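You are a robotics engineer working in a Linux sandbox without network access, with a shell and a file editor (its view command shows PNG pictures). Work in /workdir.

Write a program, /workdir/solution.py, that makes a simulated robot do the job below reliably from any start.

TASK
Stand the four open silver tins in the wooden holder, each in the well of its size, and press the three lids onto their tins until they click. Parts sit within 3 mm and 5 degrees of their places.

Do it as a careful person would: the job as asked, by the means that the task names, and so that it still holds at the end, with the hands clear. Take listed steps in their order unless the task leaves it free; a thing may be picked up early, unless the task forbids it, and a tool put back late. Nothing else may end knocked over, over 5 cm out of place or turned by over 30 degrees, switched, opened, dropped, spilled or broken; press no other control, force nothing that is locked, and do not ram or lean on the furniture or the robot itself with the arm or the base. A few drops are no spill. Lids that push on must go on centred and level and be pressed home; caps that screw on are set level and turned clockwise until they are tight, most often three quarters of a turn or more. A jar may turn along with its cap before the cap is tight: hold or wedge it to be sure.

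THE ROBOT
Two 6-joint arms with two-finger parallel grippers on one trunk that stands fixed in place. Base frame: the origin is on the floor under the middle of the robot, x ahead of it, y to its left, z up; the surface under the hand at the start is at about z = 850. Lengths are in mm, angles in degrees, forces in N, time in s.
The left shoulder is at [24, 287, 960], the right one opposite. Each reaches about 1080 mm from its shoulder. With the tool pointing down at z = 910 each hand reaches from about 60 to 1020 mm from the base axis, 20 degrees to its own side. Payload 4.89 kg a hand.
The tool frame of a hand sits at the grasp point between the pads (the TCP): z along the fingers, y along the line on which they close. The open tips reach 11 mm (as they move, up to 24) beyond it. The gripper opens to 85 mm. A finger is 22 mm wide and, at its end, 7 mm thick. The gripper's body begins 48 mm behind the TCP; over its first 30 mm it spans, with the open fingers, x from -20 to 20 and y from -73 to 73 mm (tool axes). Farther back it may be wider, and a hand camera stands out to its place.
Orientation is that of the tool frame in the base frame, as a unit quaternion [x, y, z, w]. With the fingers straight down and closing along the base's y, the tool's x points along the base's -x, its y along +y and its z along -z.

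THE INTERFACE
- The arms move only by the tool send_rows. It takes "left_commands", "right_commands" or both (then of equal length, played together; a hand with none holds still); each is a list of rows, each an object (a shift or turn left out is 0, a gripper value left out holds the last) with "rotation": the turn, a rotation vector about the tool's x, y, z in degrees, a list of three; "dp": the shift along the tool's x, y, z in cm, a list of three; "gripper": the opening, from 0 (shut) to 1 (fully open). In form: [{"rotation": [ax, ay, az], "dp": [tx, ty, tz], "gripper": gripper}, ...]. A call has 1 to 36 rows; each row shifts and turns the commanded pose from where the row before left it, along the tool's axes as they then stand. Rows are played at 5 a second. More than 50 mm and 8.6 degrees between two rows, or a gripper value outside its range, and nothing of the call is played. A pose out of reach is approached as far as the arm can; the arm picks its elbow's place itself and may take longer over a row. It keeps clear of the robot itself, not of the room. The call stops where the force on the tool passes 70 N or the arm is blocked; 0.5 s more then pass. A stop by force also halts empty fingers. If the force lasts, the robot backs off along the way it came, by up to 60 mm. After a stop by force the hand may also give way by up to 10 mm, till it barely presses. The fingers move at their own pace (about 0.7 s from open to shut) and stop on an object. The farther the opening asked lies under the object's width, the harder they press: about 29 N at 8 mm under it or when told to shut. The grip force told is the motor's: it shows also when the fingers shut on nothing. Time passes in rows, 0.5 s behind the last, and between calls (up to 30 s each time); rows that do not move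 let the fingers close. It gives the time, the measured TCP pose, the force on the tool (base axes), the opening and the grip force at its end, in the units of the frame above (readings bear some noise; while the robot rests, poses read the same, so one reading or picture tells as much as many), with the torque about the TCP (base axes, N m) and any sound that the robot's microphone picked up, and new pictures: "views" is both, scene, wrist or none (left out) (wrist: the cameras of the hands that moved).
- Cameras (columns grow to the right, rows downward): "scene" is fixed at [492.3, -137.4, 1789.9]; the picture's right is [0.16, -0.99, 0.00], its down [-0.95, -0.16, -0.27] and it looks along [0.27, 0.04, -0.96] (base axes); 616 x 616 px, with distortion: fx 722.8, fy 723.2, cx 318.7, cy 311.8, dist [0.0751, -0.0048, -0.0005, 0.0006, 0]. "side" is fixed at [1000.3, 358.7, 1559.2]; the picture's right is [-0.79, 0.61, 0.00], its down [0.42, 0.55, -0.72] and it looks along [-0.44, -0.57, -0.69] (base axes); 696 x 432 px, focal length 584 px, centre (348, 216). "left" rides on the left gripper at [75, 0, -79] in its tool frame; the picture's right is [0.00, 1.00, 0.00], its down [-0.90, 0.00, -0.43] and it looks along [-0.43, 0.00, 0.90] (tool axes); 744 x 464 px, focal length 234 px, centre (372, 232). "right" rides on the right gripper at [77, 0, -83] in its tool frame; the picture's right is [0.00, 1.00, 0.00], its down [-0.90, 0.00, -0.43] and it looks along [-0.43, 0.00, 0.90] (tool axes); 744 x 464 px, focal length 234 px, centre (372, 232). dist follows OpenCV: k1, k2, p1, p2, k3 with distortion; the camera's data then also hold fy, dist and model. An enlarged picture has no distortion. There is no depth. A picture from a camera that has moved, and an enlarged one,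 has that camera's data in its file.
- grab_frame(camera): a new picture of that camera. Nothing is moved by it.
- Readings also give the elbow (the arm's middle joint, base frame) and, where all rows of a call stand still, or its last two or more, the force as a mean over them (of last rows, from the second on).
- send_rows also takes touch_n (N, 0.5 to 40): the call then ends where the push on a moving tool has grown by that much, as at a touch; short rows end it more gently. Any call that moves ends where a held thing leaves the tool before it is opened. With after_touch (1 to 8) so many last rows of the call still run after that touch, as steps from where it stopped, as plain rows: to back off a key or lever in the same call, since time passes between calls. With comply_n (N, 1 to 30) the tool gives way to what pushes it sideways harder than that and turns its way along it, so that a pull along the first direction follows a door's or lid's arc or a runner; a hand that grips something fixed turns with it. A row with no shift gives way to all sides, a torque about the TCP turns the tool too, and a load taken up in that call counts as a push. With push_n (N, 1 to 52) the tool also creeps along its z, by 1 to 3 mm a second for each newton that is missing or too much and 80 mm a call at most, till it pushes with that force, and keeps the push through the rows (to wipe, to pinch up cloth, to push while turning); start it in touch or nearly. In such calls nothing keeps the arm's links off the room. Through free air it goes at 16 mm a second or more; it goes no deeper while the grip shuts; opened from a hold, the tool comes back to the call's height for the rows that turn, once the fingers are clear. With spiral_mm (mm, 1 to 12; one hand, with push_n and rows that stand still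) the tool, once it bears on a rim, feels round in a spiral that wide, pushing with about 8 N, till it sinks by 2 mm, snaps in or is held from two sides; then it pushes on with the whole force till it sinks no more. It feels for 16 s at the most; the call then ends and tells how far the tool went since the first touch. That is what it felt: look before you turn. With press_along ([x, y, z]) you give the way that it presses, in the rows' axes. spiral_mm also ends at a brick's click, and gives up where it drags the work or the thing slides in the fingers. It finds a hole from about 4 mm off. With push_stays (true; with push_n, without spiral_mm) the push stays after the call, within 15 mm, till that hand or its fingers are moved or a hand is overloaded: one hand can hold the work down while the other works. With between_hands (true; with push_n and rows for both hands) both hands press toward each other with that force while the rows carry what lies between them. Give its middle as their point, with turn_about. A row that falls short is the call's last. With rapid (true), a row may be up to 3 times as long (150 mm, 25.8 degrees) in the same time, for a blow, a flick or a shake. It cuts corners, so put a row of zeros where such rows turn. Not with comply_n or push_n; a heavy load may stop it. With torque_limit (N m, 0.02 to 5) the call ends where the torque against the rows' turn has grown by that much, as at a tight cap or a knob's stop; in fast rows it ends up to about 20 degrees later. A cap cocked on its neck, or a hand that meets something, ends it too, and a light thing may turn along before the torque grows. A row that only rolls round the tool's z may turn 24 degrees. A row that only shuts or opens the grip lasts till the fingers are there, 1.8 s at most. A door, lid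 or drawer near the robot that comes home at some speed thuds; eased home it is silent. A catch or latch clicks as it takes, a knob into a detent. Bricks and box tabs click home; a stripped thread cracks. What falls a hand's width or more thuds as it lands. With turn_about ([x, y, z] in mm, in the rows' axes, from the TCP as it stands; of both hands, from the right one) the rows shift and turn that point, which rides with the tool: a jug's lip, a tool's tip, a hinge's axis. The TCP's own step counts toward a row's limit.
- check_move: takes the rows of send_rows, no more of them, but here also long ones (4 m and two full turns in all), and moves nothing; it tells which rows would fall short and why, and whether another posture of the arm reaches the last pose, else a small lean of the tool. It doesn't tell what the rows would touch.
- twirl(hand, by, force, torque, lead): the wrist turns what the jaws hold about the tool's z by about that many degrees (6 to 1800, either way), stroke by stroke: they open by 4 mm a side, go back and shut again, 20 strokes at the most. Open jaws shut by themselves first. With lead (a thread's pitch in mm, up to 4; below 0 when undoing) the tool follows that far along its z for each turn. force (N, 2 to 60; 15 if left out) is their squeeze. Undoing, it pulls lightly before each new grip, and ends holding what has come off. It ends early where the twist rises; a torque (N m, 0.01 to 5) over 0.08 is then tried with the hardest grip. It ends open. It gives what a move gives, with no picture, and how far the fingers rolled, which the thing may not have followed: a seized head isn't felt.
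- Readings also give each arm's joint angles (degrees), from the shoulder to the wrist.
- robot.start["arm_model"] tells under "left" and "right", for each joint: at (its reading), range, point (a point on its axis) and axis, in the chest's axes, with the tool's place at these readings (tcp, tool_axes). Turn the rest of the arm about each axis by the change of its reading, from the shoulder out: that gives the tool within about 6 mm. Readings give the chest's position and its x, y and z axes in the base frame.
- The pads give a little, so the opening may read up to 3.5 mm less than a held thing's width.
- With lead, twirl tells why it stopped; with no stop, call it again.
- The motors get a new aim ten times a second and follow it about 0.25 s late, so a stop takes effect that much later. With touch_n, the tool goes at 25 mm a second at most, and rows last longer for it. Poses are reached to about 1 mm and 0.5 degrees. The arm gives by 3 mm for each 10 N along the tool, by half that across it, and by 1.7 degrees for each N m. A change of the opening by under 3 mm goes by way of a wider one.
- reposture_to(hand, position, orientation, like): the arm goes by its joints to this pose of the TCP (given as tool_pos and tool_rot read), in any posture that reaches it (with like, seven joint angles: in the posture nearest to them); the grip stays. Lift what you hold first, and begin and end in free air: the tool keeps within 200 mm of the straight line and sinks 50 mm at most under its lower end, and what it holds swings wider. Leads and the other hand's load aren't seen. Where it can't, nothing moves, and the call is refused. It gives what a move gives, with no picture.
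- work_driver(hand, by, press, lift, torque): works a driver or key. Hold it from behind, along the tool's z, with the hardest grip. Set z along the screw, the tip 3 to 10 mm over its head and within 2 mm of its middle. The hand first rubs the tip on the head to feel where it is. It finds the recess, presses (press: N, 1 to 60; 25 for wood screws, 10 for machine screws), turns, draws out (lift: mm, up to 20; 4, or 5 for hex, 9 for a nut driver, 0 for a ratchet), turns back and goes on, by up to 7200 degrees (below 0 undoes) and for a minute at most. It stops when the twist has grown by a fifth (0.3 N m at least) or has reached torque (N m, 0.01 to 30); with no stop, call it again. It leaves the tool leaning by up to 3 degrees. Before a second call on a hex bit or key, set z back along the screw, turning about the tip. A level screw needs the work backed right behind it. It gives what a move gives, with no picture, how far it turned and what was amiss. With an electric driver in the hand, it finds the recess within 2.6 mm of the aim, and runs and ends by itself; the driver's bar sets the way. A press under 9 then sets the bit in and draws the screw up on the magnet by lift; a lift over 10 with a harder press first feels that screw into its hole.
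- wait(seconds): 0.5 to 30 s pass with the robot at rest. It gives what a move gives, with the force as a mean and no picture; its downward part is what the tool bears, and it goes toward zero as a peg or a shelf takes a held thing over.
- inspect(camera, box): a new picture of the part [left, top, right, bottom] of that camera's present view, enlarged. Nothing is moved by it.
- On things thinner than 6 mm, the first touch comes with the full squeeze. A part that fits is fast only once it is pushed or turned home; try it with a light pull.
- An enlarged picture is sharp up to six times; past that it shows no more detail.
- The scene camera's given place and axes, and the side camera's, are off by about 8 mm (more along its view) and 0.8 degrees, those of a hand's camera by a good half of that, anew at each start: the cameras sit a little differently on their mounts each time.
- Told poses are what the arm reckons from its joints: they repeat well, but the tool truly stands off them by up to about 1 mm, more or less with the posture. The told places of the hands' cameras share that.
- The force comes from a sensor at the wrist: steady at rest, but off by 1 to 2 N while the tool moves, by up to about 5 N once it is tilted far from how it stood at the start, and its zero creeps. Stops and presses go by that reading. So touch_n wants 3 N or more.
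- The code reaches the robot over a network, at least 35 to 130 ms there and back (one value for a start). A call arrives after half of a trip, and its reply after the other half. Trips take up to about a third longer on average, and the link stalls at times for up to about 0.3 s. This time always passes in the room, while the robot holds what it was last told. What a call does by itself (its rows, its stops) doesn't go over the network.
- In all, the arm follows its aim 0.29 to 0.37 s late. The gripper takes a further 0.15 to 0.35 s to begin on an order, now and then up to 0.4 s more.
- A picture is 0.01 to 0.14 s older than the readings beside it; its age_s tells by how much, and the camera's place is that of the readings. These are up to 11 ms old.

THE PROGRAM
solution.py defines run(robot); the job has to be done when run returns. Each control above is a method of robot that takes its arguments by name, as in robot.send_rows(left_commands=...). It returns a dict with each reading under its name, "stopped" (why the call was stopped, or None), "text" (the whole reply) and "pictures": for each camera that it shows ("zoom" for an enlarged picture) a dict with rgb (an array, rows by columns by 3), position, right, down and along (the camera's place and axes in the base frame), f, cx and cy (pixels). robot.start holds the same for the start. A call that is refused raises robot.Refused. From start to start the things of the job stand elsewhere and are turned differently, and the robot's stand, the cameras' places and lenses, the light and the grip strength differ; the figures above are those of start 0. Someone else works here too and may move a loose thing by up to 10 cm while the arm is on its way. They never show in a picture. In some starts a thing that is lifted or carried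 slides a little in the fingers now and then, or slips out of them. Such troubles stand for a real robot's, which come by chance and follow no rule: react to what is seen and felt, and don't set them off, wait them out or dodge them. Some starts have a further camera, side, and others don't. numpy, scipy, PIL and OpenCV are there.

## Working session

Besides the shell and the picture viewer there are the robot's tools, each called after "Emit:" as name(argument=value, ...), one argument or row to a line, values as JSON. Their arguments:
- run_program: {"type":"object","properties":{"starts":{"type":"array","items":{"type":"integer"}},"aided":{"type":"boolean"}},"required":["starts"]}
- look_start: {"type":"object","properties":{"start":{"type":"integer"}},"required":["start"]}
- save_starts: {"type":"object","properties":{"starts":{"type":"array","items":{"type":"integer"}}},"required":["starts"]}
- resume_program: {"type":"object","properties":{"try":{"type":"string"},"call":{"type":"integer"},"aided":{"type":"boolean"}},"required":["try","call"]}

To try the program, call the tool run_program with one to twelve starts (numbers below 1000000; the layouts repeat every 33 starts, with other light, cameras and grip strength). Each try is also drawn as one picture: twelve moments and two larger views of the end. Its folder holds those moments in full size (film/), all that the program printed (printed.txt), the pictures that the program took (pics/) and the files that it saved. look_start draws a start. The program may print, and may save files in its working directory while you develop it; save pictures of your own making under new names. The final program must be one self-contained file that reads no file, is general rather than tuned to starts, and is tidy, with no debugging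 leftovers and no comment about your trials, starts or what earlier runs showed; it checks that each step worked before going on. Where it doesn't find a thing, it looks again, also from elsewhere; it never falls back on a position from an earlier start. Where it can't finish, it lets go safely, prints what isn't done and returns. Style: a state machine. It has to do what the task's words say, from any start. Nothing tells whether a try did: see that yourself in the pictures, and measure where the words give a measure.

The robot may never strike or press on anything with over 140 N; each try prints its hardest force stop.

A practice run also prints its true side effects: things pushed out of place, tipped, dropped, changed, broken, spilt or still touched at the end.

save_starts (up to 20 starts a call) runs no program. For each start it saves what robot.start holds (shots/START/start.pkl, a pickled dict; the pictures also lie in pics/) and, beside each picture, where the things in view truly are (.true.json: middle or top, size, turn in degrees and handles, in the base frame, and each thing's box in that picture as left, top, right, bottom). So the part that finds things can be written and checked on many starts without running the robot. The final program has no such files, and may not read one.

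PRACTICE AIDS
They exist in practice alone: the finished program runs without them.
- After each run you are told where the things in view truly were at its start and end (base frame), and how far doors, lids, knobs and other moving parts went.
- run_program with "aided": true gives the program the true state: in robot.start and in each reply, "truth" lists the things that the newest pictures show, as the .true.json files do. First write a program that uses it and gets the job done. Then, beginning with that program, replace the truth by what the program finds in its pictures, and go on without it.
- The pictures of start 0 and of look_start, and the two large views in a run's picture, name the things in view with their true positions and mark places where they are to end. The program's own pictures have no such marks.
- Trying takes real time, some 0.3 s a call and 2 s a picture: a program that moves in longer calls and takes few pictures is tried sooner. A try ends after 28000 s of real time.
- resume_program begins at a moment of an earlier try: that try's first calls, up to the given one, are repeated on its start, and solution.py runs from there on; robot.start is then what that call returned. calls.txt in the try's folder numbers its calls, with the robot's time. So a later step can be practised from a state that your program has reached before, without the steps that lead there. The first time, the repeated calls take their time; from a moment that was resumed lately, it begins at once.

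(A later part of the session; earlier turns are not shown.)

```bash
cd /workdir; ls; wc -l src/*.py
```

```text
build.sh
exp
mont.py
pics
runs
shots
solution.py
src
start0
  394 src/a_vision.py
  208 src/b_things.py
  264 src/c_arm.py
  225 src/d_plan.py
   97 src/dev.py
  377 src/e_job.py
 1565 total
```

```bash
cd /workdir; cat src/a_vision.py
```

```text
"""Stand four open tins in their wells in the wooden holder and press the three lids on.

Everything is found with the hand cameras, which are first calibrated on the robot's own fingers.
Lengths are in mm, angles in degrees and forces in N; poses are in the base frame.
"""
import math
from collections import Counter
from contextlib import suppress
from copy import deepcopy
from dataclasses import dataclass, field, replace
from enum import Enum, auto
from functools import cached_property
from itertools import product

import cv2
import numpy as np
from scipy.ndimage import distance_transform_edt, gaussian_filter1d, map_coordinates
from scipy.optimize import least_squares, linear_sum_assignment
from scipy.spatial.transform import Rotation

# ---------------------------------------------------------------------------------------------
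# The things of the job
# ---------------------------------------------------------------------------------------------

TABLE_Z = 850.0
BOARD_Z = TABLE_Z + 12.0
HOLDER_Z = TABLE_Z + 22.0
WELL_FLOOR_Z = HOLDER_Z - 8.5
HOLDER_HALF = 72.0
WELL_PLAY = 0.9             # a well's radius less its tin's
LID_RISE = 1.0              # a lid that is home stands this far above its tin's rim
BOWL_RADIUS, BOWL_Z = 52.0, BOARD_Z + 56.0
MAGNET_Z = TABLE_Z + 46.0
UP = np.array([0.0, 0.0, 1.0])


@dataclass(frozen=True)
class Kind:
    size: str
    is_lid: bool
    radius: float           # where the fingers hold it
    height: float
    face_radius: float      # of the silver disc that it shows from above

    def __str__(self):
        return f"{self.size} {'lid' if self.is_lid else 'tin'}"


TINS = {"large": Kind("large", False, 26.7, 24.0, 26.6), "medium": Kind("medium", False, 20.2, 19.0, 20.0),
        "small": Kind("small", False, 16.7, 21.0, 16.4), "tiny": Kind("tiny", False, 13.4, 21.0, 13.1)}
LIDS = {"large": Kind("large", True, 28.4, 10.0, 27.4), "small": Kind("small", True, 18.3, 10.0, 17.2),
        "tiny": Kind("tiny", True, 15.0, 10.0, 13.9)}
KINDS = [*TINS.values(), *LIDS.values()]
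WELLS = {"large": (36.0, -36.0), "medium": (36.0, 36.0), "small": (-36.0, -36.0), "tiny": (-36.0, 36.0)}


@dataclass
class Part:
    """A tin or lid: its middle, and the axis that points up when it stands the right way."""
    kind: Kind
    centre: np.ndarray
    axis: np.ndarray = field(default_factory=UP.copy)
    misfit: float = 0.0

    @property
    def tilt(self):
        return angle_between(self.axis, UP)

    @property
    def top(self):
        return self.centre + self.axis * self.kind.height / 2

    @property
    def foot(self):
        return self.centre - self.axis * self.kind.height / 2

    @property
    def is_level(self):
        return not 12 < self.tilt < 168

    @property
    def opens_upward(self):
        return (self.axis[2] > 0) != self.kind.is_lid

    @property
    def face_radius(self):
        """Of the disc that it shows from above when it is level."""
        return self.kind.face_radius + (0.6 if self.kind.is_lid and self.opens_upward else 0.0)

    @property
    def half_height(self):
        """How far it extends above and below its middle."""
        cos = abs(self.axis[2])
        return self.kind.height / 2 * cos + self.kind.radius * math.sqrt(max(0.0, 1 - cos * cos))

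    def outline(self, margin=0.0):
        ring = circle(self.axis, 24) * (self.kind.radius + margin)
        return np.vstack([self.top + self.axis * margin + ring, self.foot - self.axis * margin + ring])

    def moved(self, rotation, shift):
        return replace(self, centre=rotation @ self.centre + shift, axis=rotation @ self.axis)


@dataclass
class Holder:
    centre: np.ndarray      # of its top face
    yaw: float

    def place(self, xy):
        xy = np.asarray(xy, float)
        return self.centre + np.concatenate([xy, np.zeros(xy.shape[:-1] + (1,))], -1) @ turn(UP, self.yaw).T

    def well(self, size):
        return self.place(WELLS[size])

    def corners(self):
        return self.place(HOLDER_HALF * np.array([[1, 1], [-1, 1], [-1, -1], [1, -1]]))


# ---------------------------------------------------------------------------------------------
# Geometry
# ---------------------------------------------------------------------------------------------

def unit(v):
    return v / np.linalg.norm(v, axis=-1, keepdims=True)


def angle_between(a, b):
    return math.degrees(math.acos(np.clip(unit(a) @ unit(b), -1, 1)))


def turn(axis, degrees):
    return Rotation.from_rotvec(np.asarray(axis, float) * math.radians(degrees)).as_matrix()


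def heading(degrees):
    return np.array([math.cos(math.radians(degrees)), math.sin(math.radians(degrees)), 0.0])


def bearing(v):
    return math.degrees(math.atan2(v[1], v[0]))


def wrap(degrees):
    return (degrees + 180.0) % 360.0 - 180.0


def flat_distance(a, b):
    return math.hypot(a[0] - b[0], a[1] - b[1])


def square_to(axis):
    """Two unit vectors square to an axis (or to each of several axes)."""
    helper = np.where(np.abs(axis[..., 2:]) > 0.9, [0.0, 1.0, 0.0], UP)
    first = unit(np.cross(helper, axis))
    return first, np.cross(axis, first)


def circle(axis, count):
    first, second = square_to(axis)
    angles = np.linspace(0, 2 * np.pi, count, endpoint=False)[:, None]
    return np.cos(angles) * first + np.sin(angles) * second


def lattice(xs, ys, zs):
    return np.stack(np.meshgrid(xs, ys, zs, indexing="ij"), -1).reshape(-1, 3).astype(float)


def disc_kernel(diameter):
    return cv2.getStructuringElement(cv2.MORPH_ELLIPSE, (diameter, diameter))


# ---------------------------------------------------------------------------------------------
# Seeing
# ---------------------------------------------------------------------------------------------

SILVER = 0.33               # the tint of the tins; the table's is 0, the board's about 0.16, the holder's -0.27
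TIPPED_MISFIT = 0.35        # a patch that a tipped part explains worse than this is something else
OPENING_SHADE = 0.72        # seen from the side, a tin's inside is darker than the table by more than this


class View:
    """A picture with its camera's pose. Its layers are tint (blue over red, against the table's)
    and light (brightness); both are logarithms, and NaN where the picture is hidden."""

    def __init__(self, picture, origin, axes, table_tint=0.0):
        rgb = cv2.GaussianBlur(picture["rgb"].astype(np.float32), (0, 0), 1.0) + 8.0
        self.tint = np.log(rgb[..., 2] / rgb[..., 0]) - np.float32(table_tint)
        self.light = np.log(rgb.mean(2))
        self.origin, self.axes = origin, axes
        self.focal, self.middle = picture["f"], np.array([picture["cx"], picture["cy"]]) - 0.5

    def pixels(self, points):
        local = (points - self.origin) @ self.axes
        return self.middle + self.focal * local[..., :2] / np.maximum(local[..., 2:], 1.0)

    def sample(self, layer, points):
        px = self.pixels(points)
        return map_coordinates(layer, [px[..., 1], px[..., 0]], order=1, cval=np.nan)

    def sees(self, points):
        return np.isfinite(self.sample(self.tint, np.atleast_2d(points)))

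    def hide(self, points):
        """Blank what lies behind the convex body that these points span."""
        mask = np.zeros(self.tint.shape, np.uint8)
        px = np.clip(self.pixels(points), -5000, 5000).round().astype(np.int32)
        cv2.fillConvexPoly(mask, cv2.convexHull(px), 1)
        self.tint[mask > 0] = self.light[mask > 0] = np.nan

    def onto(self, points, z):
        """Slide points along their lines of sight to a height."""
        rays = points - self.origin
        return self.origin + rays * (z - self.origin[2]) / rays[..., 2:]

    def edges(self, layer, points, outward, span, least):
        """Near each point, where the layer falls most steeply going outward; and whether that place
        could be seen and whether it has an edge of at least that slope per mm."""
        offsets = np.linspace(-span - 0.5, span + 0.5, 61)
        step = offsets[1] - offsets[0]
        profiles = self.sample(layer, points[:, None] + offsets[None, :, None] * outward[:, None])
        seen = np.isfinite(profiles).all(1)
        slopes = -gaussian_filter1d(np.nan_to_num(profiles), max(1.0, 0.25 / step), axis=1, order=1, mode="nearest")
        rows, best = np.arange(len(points)), slopes[:, 2:-2].argmax(1) + 2
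        before, peak, after = slopes[rows, best - 1], slopes[rows, best], slopes[rows, best + 1]
        fine = np.clip(0.5 * (before - after) / np.minimum(before - 2 * peak + after, -1e-9), -1, 1)
        found = points + outward * (offsets[best] + step * fine)[:, None]
        return found, seen, seen & (peak / step > least)


class Grid:
    """A rectangle of the table, seen from above."""

    def __init__(self, low, high, step):
        self.low, self.step = np.array(low, float), step
        self.xs, self.ys = (np.arange(a, b, step) for a, b in zip(low, high))
        self.shape = len(self.xs), len(self.ys)

    def points(self, z):
        return lattice(self.xs, self.ys, [z]).reshape(*self.shape, 3)

    def cells(self, points):
        index = np.round((points[..., :2] - self.low) / self.step).astype(int)
        return tuple(np.clip(index[..., k], 0, self.shape[k] - 1) for k in (0, 1))

    def mask(self, points):
        """The cells under the convex body that these points span."""
        mask = np.zeros(self.shape, np.uint8)
        corners = np.round((points[:, :2] - self.low) / self.step).astype(np.int32)[:, ::-1]
        cv2.fillConvexPoly(mask, cv2.convexHull(np.ascontiguousarray(corners)), 1)
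        return mask > 0


WORK_AREA = Grid((380, -620), (1080, 560), 2.0)


def silver_share(view, grid, z):
    """From above: 0 on the ground around, 1 on bright metal, NaN where hidden."""
    tint = view.sample(view.tint, grid.points(z))
    hidden = ~np.isfinite(tint)
    filled = cv2.GaussianBlur(np.where(hidden, 0.0, tint).astype(np.float32), (0, 0), 0.6)
    kernel = disc_kernel(int(72 / grid.step) | 1)
    lowest = cv2.erode(np.where(hidden, 1.0, cv2.medianBlur(filled, 5)).astype(np.float32), kernel)
    ground = np.clip(cv2.dilate(np.where(hidden, -1.0, lowest).astype(np.float32), kernel), 0.0, SILVER - 0.13)
    return np.where(hidden, np.nan, (filled - ground) / (SILVER - ground))


def round_spots(view):
    """The middles (at a tin's height) and radii of the circles around which the tint falls outward, however faintly."""
    points, radii = WORK_AREA.points(BOARD_Z + 8), np.arange(11.0, 33.0, 1.5)
    tint = view.sample(view.tint, points)
    slopes = np.nan_to_num(np.gradient(tint))
    slopes /= np.hypot(*slopes) + 0.012
    offsets = np.mgrid[-18:19, -18:19] * WORK_AREA.step
    distances, scores = np.maximum(np.hypot(*offsets), 1.0), []
    for radius in radii:
        ring = np.maximum(0.0, 1 - np.abs(distances - radius) / 2.5)
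        scores.append(-sum(cv2.filter2D(slope, -1, ring * offset / distances / ring.sum())
                           for slope, offset in zip(slopes, offsets)))
    best, sizes, spots = np.max(scores, axis=0), radii[np.argmax(scores, axis=0)], []
    best[~(cv2.blur(np.nan_to_num(tint), (7, 7)) > 0.2 * SILVER)] = 0
    while best.max() > 0.42:
        cell = np.unravel_index(best.argmax(), best.shape)
        spots.append((points[cell], sizes[cell]))
        best[np.linalg.norm(points - points[cell], axis=-1) < sizes[cell]] = 0
    return spots


def silver_spots(view):
    """The middles (at a tin's height) and radii of the silver patches that could be a tin or lid."""
    z = BOARD_Z + 8
    mask = (np.nan_to_num(silver_share(view, WORK_AREA, z)) > 0.55).astype(np.uint8)
    mask = cv2.morphologyEx(cv2.morphologyEx(mask, cv2.MORPH_CLOSE, disc_kernel(3)), cv2.MORPH_OPEN, disc_kernel(3))
    depth = cv2.distanceTransform(mask, cv2.DIST_L2, 5) * WORK_AREA.step
    points, spots = WORK_AREA.points(z), []
    while depth.max() > 5.0:
        cell = np.unravel_index(depth.argmax(), depth.shape)
        radius = float(depth[cell])
        near = np.linalg.norm(points - points[cell], axis=-1) < 1.3 * radius + 5
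        if radius < 35:
            spots.append((points[near & (mask > 0)].mean(0), radius))
        depth[near] = 0
    return spots


@dataclass
class Disc:
    centre: np.ndarray
    radius: float
    share: float            # how much of the outline that is in sight lies on the circle
    coverage: float         # and how much of the whole outline does


def fit_disc(views, centre, radius, spans):
    """Fit a level circle to the outline of a silver face. A single view leaves its height as given."""
    state, outward = np.array([*centre, radius]), circle(UP, 72)
    free = np.array([1.0, 1.0, len(views) > 1, 1.0])

    def misses(change, traces):
        middle, size = (state + change * free)[:3], state[3] + change[3]
        return np.concatenate([np.linalg.norm(view.onto(points, middle[2]) - middle, axis=1) - size
                               for view, points in traces])

    for span in spans:
        traces, in_sight = [], 0
        for view in views:
            found, seen, good = view.edges(view.tint, state[:3] + state[3] * outward, outward, span, 0.012)
            if good.sum() < 24:
                return None
            traces.append((view, found[good]))
            in_sight += seen.sum()
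        fit = least_squares(misses, np.zeros(4), args=(traces,), loss="cauchy", f_scale=0.15 + 0.08 * span)
        state = state + fit.x * free
        if not 8 < state[3] < 34 or np.linalg.norm(state[:3] - centre) > 30:
            return None
    on_circle = np.sum(np.abs(fit.fun) < 0.25 + 0.0015 * np.linalg.norm(views[0].origin - state[:3]))
    return Disc(state[:3], state[3], on_circle / in_sight, on_circle / (len(views) * len(outward)))


def openness(views, disc, kind):
    """Above 1 for an open mouth, whose wall and floor make a step in the shading; below -1 for a smooth face.
    The step is sought inside the rounded edge, and as far in as the depth of this kind of part can put it."""
    insets, least_step = (np.linspace(2.5, 6, 8), 0.047) if kind.is_lid else (np.linspace(4, 12, 17), 0.064)
    points = disc.centre + circle(UP, 48)[:, None] * (disc.radius - insets)[None, :, None]
    profiles = np.concatenate([view.sample(view.light, points) for view in views])
    smooth = np.vander(insets, 2)
    steps = np.ptp(profiles - profiles @ smooth @ np.linalg.pinv(smooth), axis=1)
    in_sight = np.isfinite(steps)
    if in_sight.mean() < 0.7:
        return 0.0
    return math.log(np.percentile(steps[in_sight], 70) / least_step + 1e-6) / 0.18


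def is_silver(views, disc):
    """Whether a disc is bluer than the table and than what lies around it, and isn't black."""
    inner, outer = (np.nanmedian([view.sample(view.tint, disc.centre + circle(UP, 48) * radius) for view in views])
                    for radius in (disc.radius - 3, disc.radius + 5))
    rings = disc.centre + circle(UP, 48)[:, None] * (disc.radius - np.arange(1, 8, 2))[None, :, None]
    light = np.nanpercentile([view.sample(view.light, rings) - np.nanmedian(view.light) for view in views], 75)
    return max(0.3 * SILVER, outer + 0.04) < inner < 2 * SILVER and light > -1.0


def meeting_point(first, a, second, b):
    """Where the lines of sight through a and b come closest, and the gap between them there."""
    u, v = unit(a - first.origin), unit(b - second.origin)
    s, t = np.linalg.lstsq(np.stack([u, -v], 1), second.origin - first.origin, rcond=None)[0]
    p, q = first.origin + s * u, second.origin + t * v
    return (p + q) / 2, float(np.linalg.norm(p - q))


def paired_spots(first, second, find_spots):
    """The places and radii of the spots that both views show."""
    partners = find_spots(second)
    for a, radius in find_spots(first):
        matches = [meeting_point(first, a, second, b) for b, _ in partners]
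        matches = [(gap, point) for point, gap in matches if gap < 7 and TABLE_Z - 15 < point[2] < TABLE_Z + 65]
        if matches:
            yield min(matches, key=lambda match: match[0])[1], radius


def silver_things(first, second):
    """The level discs that two views show, and the places of the other silver things."""
    discs, others = [], []
    for find_spots in (round_spots, silver_spots):
        for point, radius in paired_spots(first, second, find_spots):
            if any(flat_distance(point, disc.centre) < disc.radius + 6 for disc in discs):
                continue
            fits = [fit_disc([first, second], point, start, (5.0, 2.5, 1.5)) for start in (radius, radius + 4)]
            disc = max(filter(None, fits), key=lambda fit: fit.share, default=None)
            if disc and disc.share > 0.7 and is_silver([first, second], disc):
                discs = [other for other in discs if flat_distance(disc.centre, other.centre) > 5] + [disc]
            elif find_spots is silver_spots:
                others.append(point)
    return discs, others
```

```bash
cd /workdir; cat src/b_things.py
```

```text
def resting_heights(kind, place, holder):
    """The heights at which the underside of a level part can rest at a place."""
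    if not holder or np.abs((place - holder.centre) @ turn(UP, holder.yaw))[:2].max() > HOLDER_HALF:
        return [TABLE_Z, BOARD_Z]
    heights = [HOLDER_Z]
    for size, tin in TINS.items():
        miss = flat_distance(place, holder.well(size))
        if miss < tin.radius - kind.radius + 6:
            heights.append(WELL_FLOOR_Z)
        if miss < tin.radius and kind.is_lid:
            heights.append(WELL_FLOOR_Z + tin.height + (LID_RISE - kind.height if size == kind.size else 0.0))
    return heights


def level_parts(views, disc, holder):
    """What a level disc could be, each with its misfit: any tin or lid, either way up."""
    doubt = min(6.0, max(0.0, (0.88 - disc.coverage) / 0.07) ** 2)
    for kind, way_up in product(KINDS, (1, -1)):
        tops = np.add(resting_heights(kind, disc.centre, holder), kind.height)
        top = tops[np.abs(tops - disc.centre[2]).argmin()]
        face = np.mean([view.onto(disc.centre, top) for view in views], axis=0)
        part, mouth = Part(kind, face - UP * kind.height / 2, UP * way_up), openness(views, disc, kind)
        part.misfit = (doubt + ((disc.radius - part.face_radius) / 0.6) ** 2 + ((top - disc.centre[2]) / 3.0) ** 2
                       + np.clip(1 - mouth if part.opens_upward else 1 + mouth, 0, 3) ** 2 + 2.0 * (way_up < 0))
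        yield part


def pinpoint(part, view):
    """A level part that is expected within a few mm, as a near view shows it; None if it isn't there."""
    face = part.centre + UP * part.kind.height / 2
    disc = fit_disc([view], face, part.face_radius, (5.0, 2.0, 1.0))
    if not disc or disc.share < 0.5 or abs(disc.radius - part.face_radius) > 1.0:
        return None
    is_other_way_up = openness([view], disc, part.kind) * (1 if part.opens_upward else -1) < -0.8
    return replace(part, centre=part.centre + disc.centre - face, axis=-part.axis if is_other_way_up else part.axis)


def surface(kind, centres, axes):
    """For each pose of a part, points on it with their normals, areas, and whether they lie in its opening."""
    ring = circle(UP, 20)
    points = [ring * kind.radius + UP * kind.height * z for z in (-0.375, -0.125, 0.125, 0.375)]
    normals, areas = [ring] * 4, [np.pi * kind.radius * kind.height / 40] * 4
    for end in (1, -1):
        points += [ring * kind.radius * math.sqrt(share) + UP * end * kind.height / 2 for share in (0.17, 0.5, 0.83)]
        normals += [np.tile(UP * end, (20, 1))] * 3
        areas += [np.pi * kind.radius ** 2 / 60] * 3
    points, normals = np.vstack(points), np.vstack(normals)
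    frames = np.stack([*square_to(axes), axes], 1)
    opening = normals[:, 2] == (-1 if kind.is_lid else 1)
    return centres[:, None] + points @ frames, normals @ frames, np.repeat(areas, 20), opening


def opening_shade(views, part):
    """Positive if the end that should be open looks dark, negative if it looks bright, 0 if it is out of sight."""
    outward = -part.axis if part.kind.is_lid else part.axis
    ring = circle(outward, 12) * part.kind.radius
    points = part.centre + outward * part.kind.height / 2 + np.vstack([0.3 * ring, 0.6 * ring])
    darkness = np.array([np.nanmedian(view.light) - np.median(view.sample(view.light, points)) for view in views])
    facing = np.array([max(0.0, unit(view.origin - part.centre) @ outward - 0.15) for view in views])
    return float(np.nansum(facing * (darkness - OPENING_SHADE + 0.3 * outward[2])))


def fit_tipped(views, kind, place):
    """Find the pose of a part that isn't level. Its walls are mirrors: they look silver where they
    reflect the ceiling and like wood where they reflect the table."""
    grid = Grid(place[:2] - 90, place[:2] + 90, 1.0)
    shares = [silver_share(view, grid, place[2]) for view in views]
    maps = [np.clip(np.minimum(share, (2.6 - share) / 0.6), 0.0, 1.0) for share in shares]

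    def likeness(centres, axes):
        points, normals, areas, opening = surface(kind, centres, axes)
        total = -10 * np.maximum(0.0, TABLE_Z - 1 - points[..., 2].min(1)) ** 2
        for view, silver in zip(views, maps):
            sight = unit(points - view.origin)
            facing = np.maximum(0.0, -np.sum(sight * normals, -1))
            skyward = np.clip((sight[..., 2] + 2 * facing * normals[..., 2] + 0.3) / 0.5, 0, 1)
            expected = np.maximum(0.25 + 0.7 * skyward, 0.7 * opening)
            seen = silver[grid.cells(view.onto(points, place[2]))]
            total += np.nansum(areas * facing * expected * (2 * seen - expected), axis=1)
        return total

    random = np.random.default_rng(1)
    centres, axes = place + random.normal(0, 4, (1500, 3)), unit(random.normal(size=(1500, 3)))
    for spread in (1.0, 0.8, 0.6, 0.45, 0.3, 0.2, 0.15, 0.1):
        best = np.argsort(-likeness(centres, axes))[:50].repeat(10)
        centres = centres[best] + random.normal(0, 2.5 * spread, (500, 3))
        axes = unit(axes[best] + random.normal(0, 0.2 * spread, (500, 3))) * random.choice([1, 1, 1, -1], (500, 1))
    scores = likeness(centres, axes)
    centre, axis, explicable = centres[scores.argmax()], axes[scores.argmax()], 1.0
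    for view, silver in zip(views, maps):
        around = np.linalg.norm(grid.points(place[2]) - view.onto(centre, place[2]), axis=-1) < kind.radius + 20
        explicable += np.nansum(silver[around & (silver > 0.3)] ** 2) * unit(view.origin - place)[2]
    ways = [Part(kind, centre, sign * axis, 1 - scores.max() / explicable) for sign in (1, -1)]
    return max(ways, key=lambda part: opening_shade(views, part))


def holder_outline(view, holder):
    """Points on the holder's silhouette, with their outward directions. A side in sight ends at the table."""
    along = np.linspace(-0.85, 0.85, 18)[:, None] * HOLDER_HALF
    points, outward = [], []
    for side in range(4):
        normal, tangent = heading(holder.yaw + 90 * side), heading(holder.yaw + 90 * side + 90)
        middle = holder.centre + normal * HOLDER_HALF
        if (view.origin - middle) @ normal > 0:
            middle[2] = TABLE_Z
        points.append(middle + along * tangent)
        outward.append(np.tile(normal, (len(along), 1)))
    return np.vstack(points), np.vstack(outward)


def well_contrast(views, holder):
    """How well the wells' rims show where this pose of the holder has them."""
    outward, contrast = circle(UP, 48), []
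    for size, tin in TINS.items():
        radii = tin.radius + WELL_PLAY + np.linspace(-2.5, 2.5, 6)
        points = holder.well(size) + outward[:, None] * radii[None, :, None]
        contrast += [np.ptp(view.sample(view.light, points), axis=1) for view in views]
    return float(np.nanmean(contrast))


def orange_squares(views):
    """The squares of the holder's size that are more orange than the table, by one measure or another."""
    tints = np.array([view.sample(view.tint, WORK_AREA.points(HOLDER_Z)) for view in views])
    for limit in (-0.13, -0.08, -0.19, -0.03, -0.25):
        mask = cv2.morphologyEx((tints < limit).all(0).astype(np.uint8), cv2.MORPH_CLOSE, disc_kernel(3))
        mask = cv2.morphologyEx(mask, cv2.MORPH_OPEN, disc_kernel(5))
        for contour in cv2.findContours(mask, cv2.RETR_EXTERNAL, cv2.CHAIN_APPROX_NONE)[0]:
            (column, row), sides, angle = cv2.minAreaRect(contour)
            if np.abs(np.array(sides) * WORK_AREA.step - 2 * HOLDER_HALF).max() < 14:
                yield Holder(np.array([*(WORK_AREA.low + np.array([row, column]) * WORK_AREA.step), HOLDER_Z]), -angle)


def find_holder(views):
    return next(filter(None, (fit_holder(views, square, (8.0, 3.0)) for square in orange_squares(views))), None)


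def fit_holder(views, holder, spans):
    """Refine the holder's pose on its silhouette against the table, and turn it by quarters till the wells
    match; None if they don't. What the views leave open stays as given."""
    for span in spans:
        found, outward, in_sight = [], [], 0
        for view in views:
            points, normals = holder_outline(view, holder)
            edge, seen, good = view.edges(-view.tint, points, normals, span, 0.012)
            found.append(edge[good])
            outward.append(normals[good])
            in_sight += seen.sum()
        found, outward = np.vstack(found), np.vstack(outward)

        def misses(change):
            normals = outward @ turn(UP, change[2]).T
            return np.append(np.sum((found - holder.centre - [*change[:2], 0.0]) * normals, axis=1) - HOLDER_HALF,
                             0.3 * change)

        fit = least_squares(misses, np.zeros(3), loss="cauchy", f_scale=0.2 + 0.1 * span)
        holder = Holder(holder.centre + [*fit.x[:2], 0.0], holder.yaw + fit.x[2])
    if np.sum(np.abs(fit.fun[:-3]) < 1.5) < max(16, 0.5 * in_sight):
        return None
    turns = [replace(holder, yaw=wrap(holder.yaw + 90 * k)) for k in range(4)]
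    contrasts = np.array([well_contrast(views, turned) for turned in turns])
    return turns[contrasts.argmax()] if contrasts.max() > max(0.2, 1.3 * np.sort(contrasts)[-2]) else None


def find_bowls(views):
    """The middles of the glass bowls, found by the thin dark line of their rims."""
    points = WORK_AREA.points(BOWL_Z)
    size = int(BOWL_RADIUS / WORK_AREA.step) + 2
    offsets = np.hypot(*np.mgrid[-size:size + 1, -size:size + 1]) * WORK_AREA.step
    ring = (np.abs(offsets - BOWL_RADIUS) < WORK_AREA.step / 2).astype(np.float32)
    lines, seen = [], []
    for view in views:
        light = view.sample(view.light, points)
        dark = cv2.morphologyEx(np.nan_to_num(light).astype(np.float32), cv2.MORPH_BLACKHAT, disc_kernel(5))
        lines.append(cv2.dilate(((dark > 0.25) & np.isfinite(light)).astype(np.float32), disc_kernel(3)))
        seen.append(np.isfinite(light).astype(np.float32))
    hits, in_sight = (cv2.filter2D(np.mean(maps, axis=0), -1, ring / ring.sum()) for maps in (lines, seen))
    share, bowls = hits / np.maximum(in_sight, 0.4), []
    while share.max() > 0.75:
        bowls.append(points[np.unravel_index(share.argmax(), share.shape)])
        share[np.linalg.norm(points - bowls[-1], axis=-1) < 1.5 * BOWL_RADIUS] = 0
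    return bowls


def ground_heights(views, bodies):
    """A height map of what lies about besides these bodies: bare table, flat things such as the board,
    and the red magnet. It is NaN where no view shows it."""
    def wherever_seen(tests, samples):
        return ((tests | np.isnan(samples)).all(0) & ~np.isnan(samples).all(0)).astype(np.uint8)

    knobs = np.array([view.sample(view.tint, WORK_AREA.points(MAGNET_Z - 8)) for view in views])
    red = cv2.morphologyEx(wherever_seen(knobs < -0.6, knobs), cv2.MORPH_OPEN, disc_kernel(5))
    red = cv2.dilate(red, disc_kernel(7))
    views = deepcopy(views)
    for body, view in product(bodies, views):
        view.hide(body.outline(4.0))
    tints = np.array([view.sample(view.tint, WORK_AREA.points(BOARD_Z)) for view in views])
    lights = np.array([view.sample(view.light, WORK_AREA.points(BOARD_Z)) for view in views])
    covered = cv2.medianBlur(wherever_seen((np.abs(tints) > 0.1) | (lights < np.nanmedian(lights) - 0.9), tints), 3)
    return np.select([red > 0, np.isnan(tints + knobs).all(0), covered > 0], [MAGNET_Z, np.nan, BOARD_Z], TABLE_Z)


def study_part(views, wanted, others, place):
    """Which part lies at a place, and how; None if it is none of these. In doubt it is the wanted one."""
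    parts = [fit_tipped(views, kind, place) for kind in (wanted, *others)]
    part = min(parts, key=lambda part: part.misfit - 0.06 * (part.kind == wanted))
    return part if part.misfit < TIPPED_MISFIT else None
```

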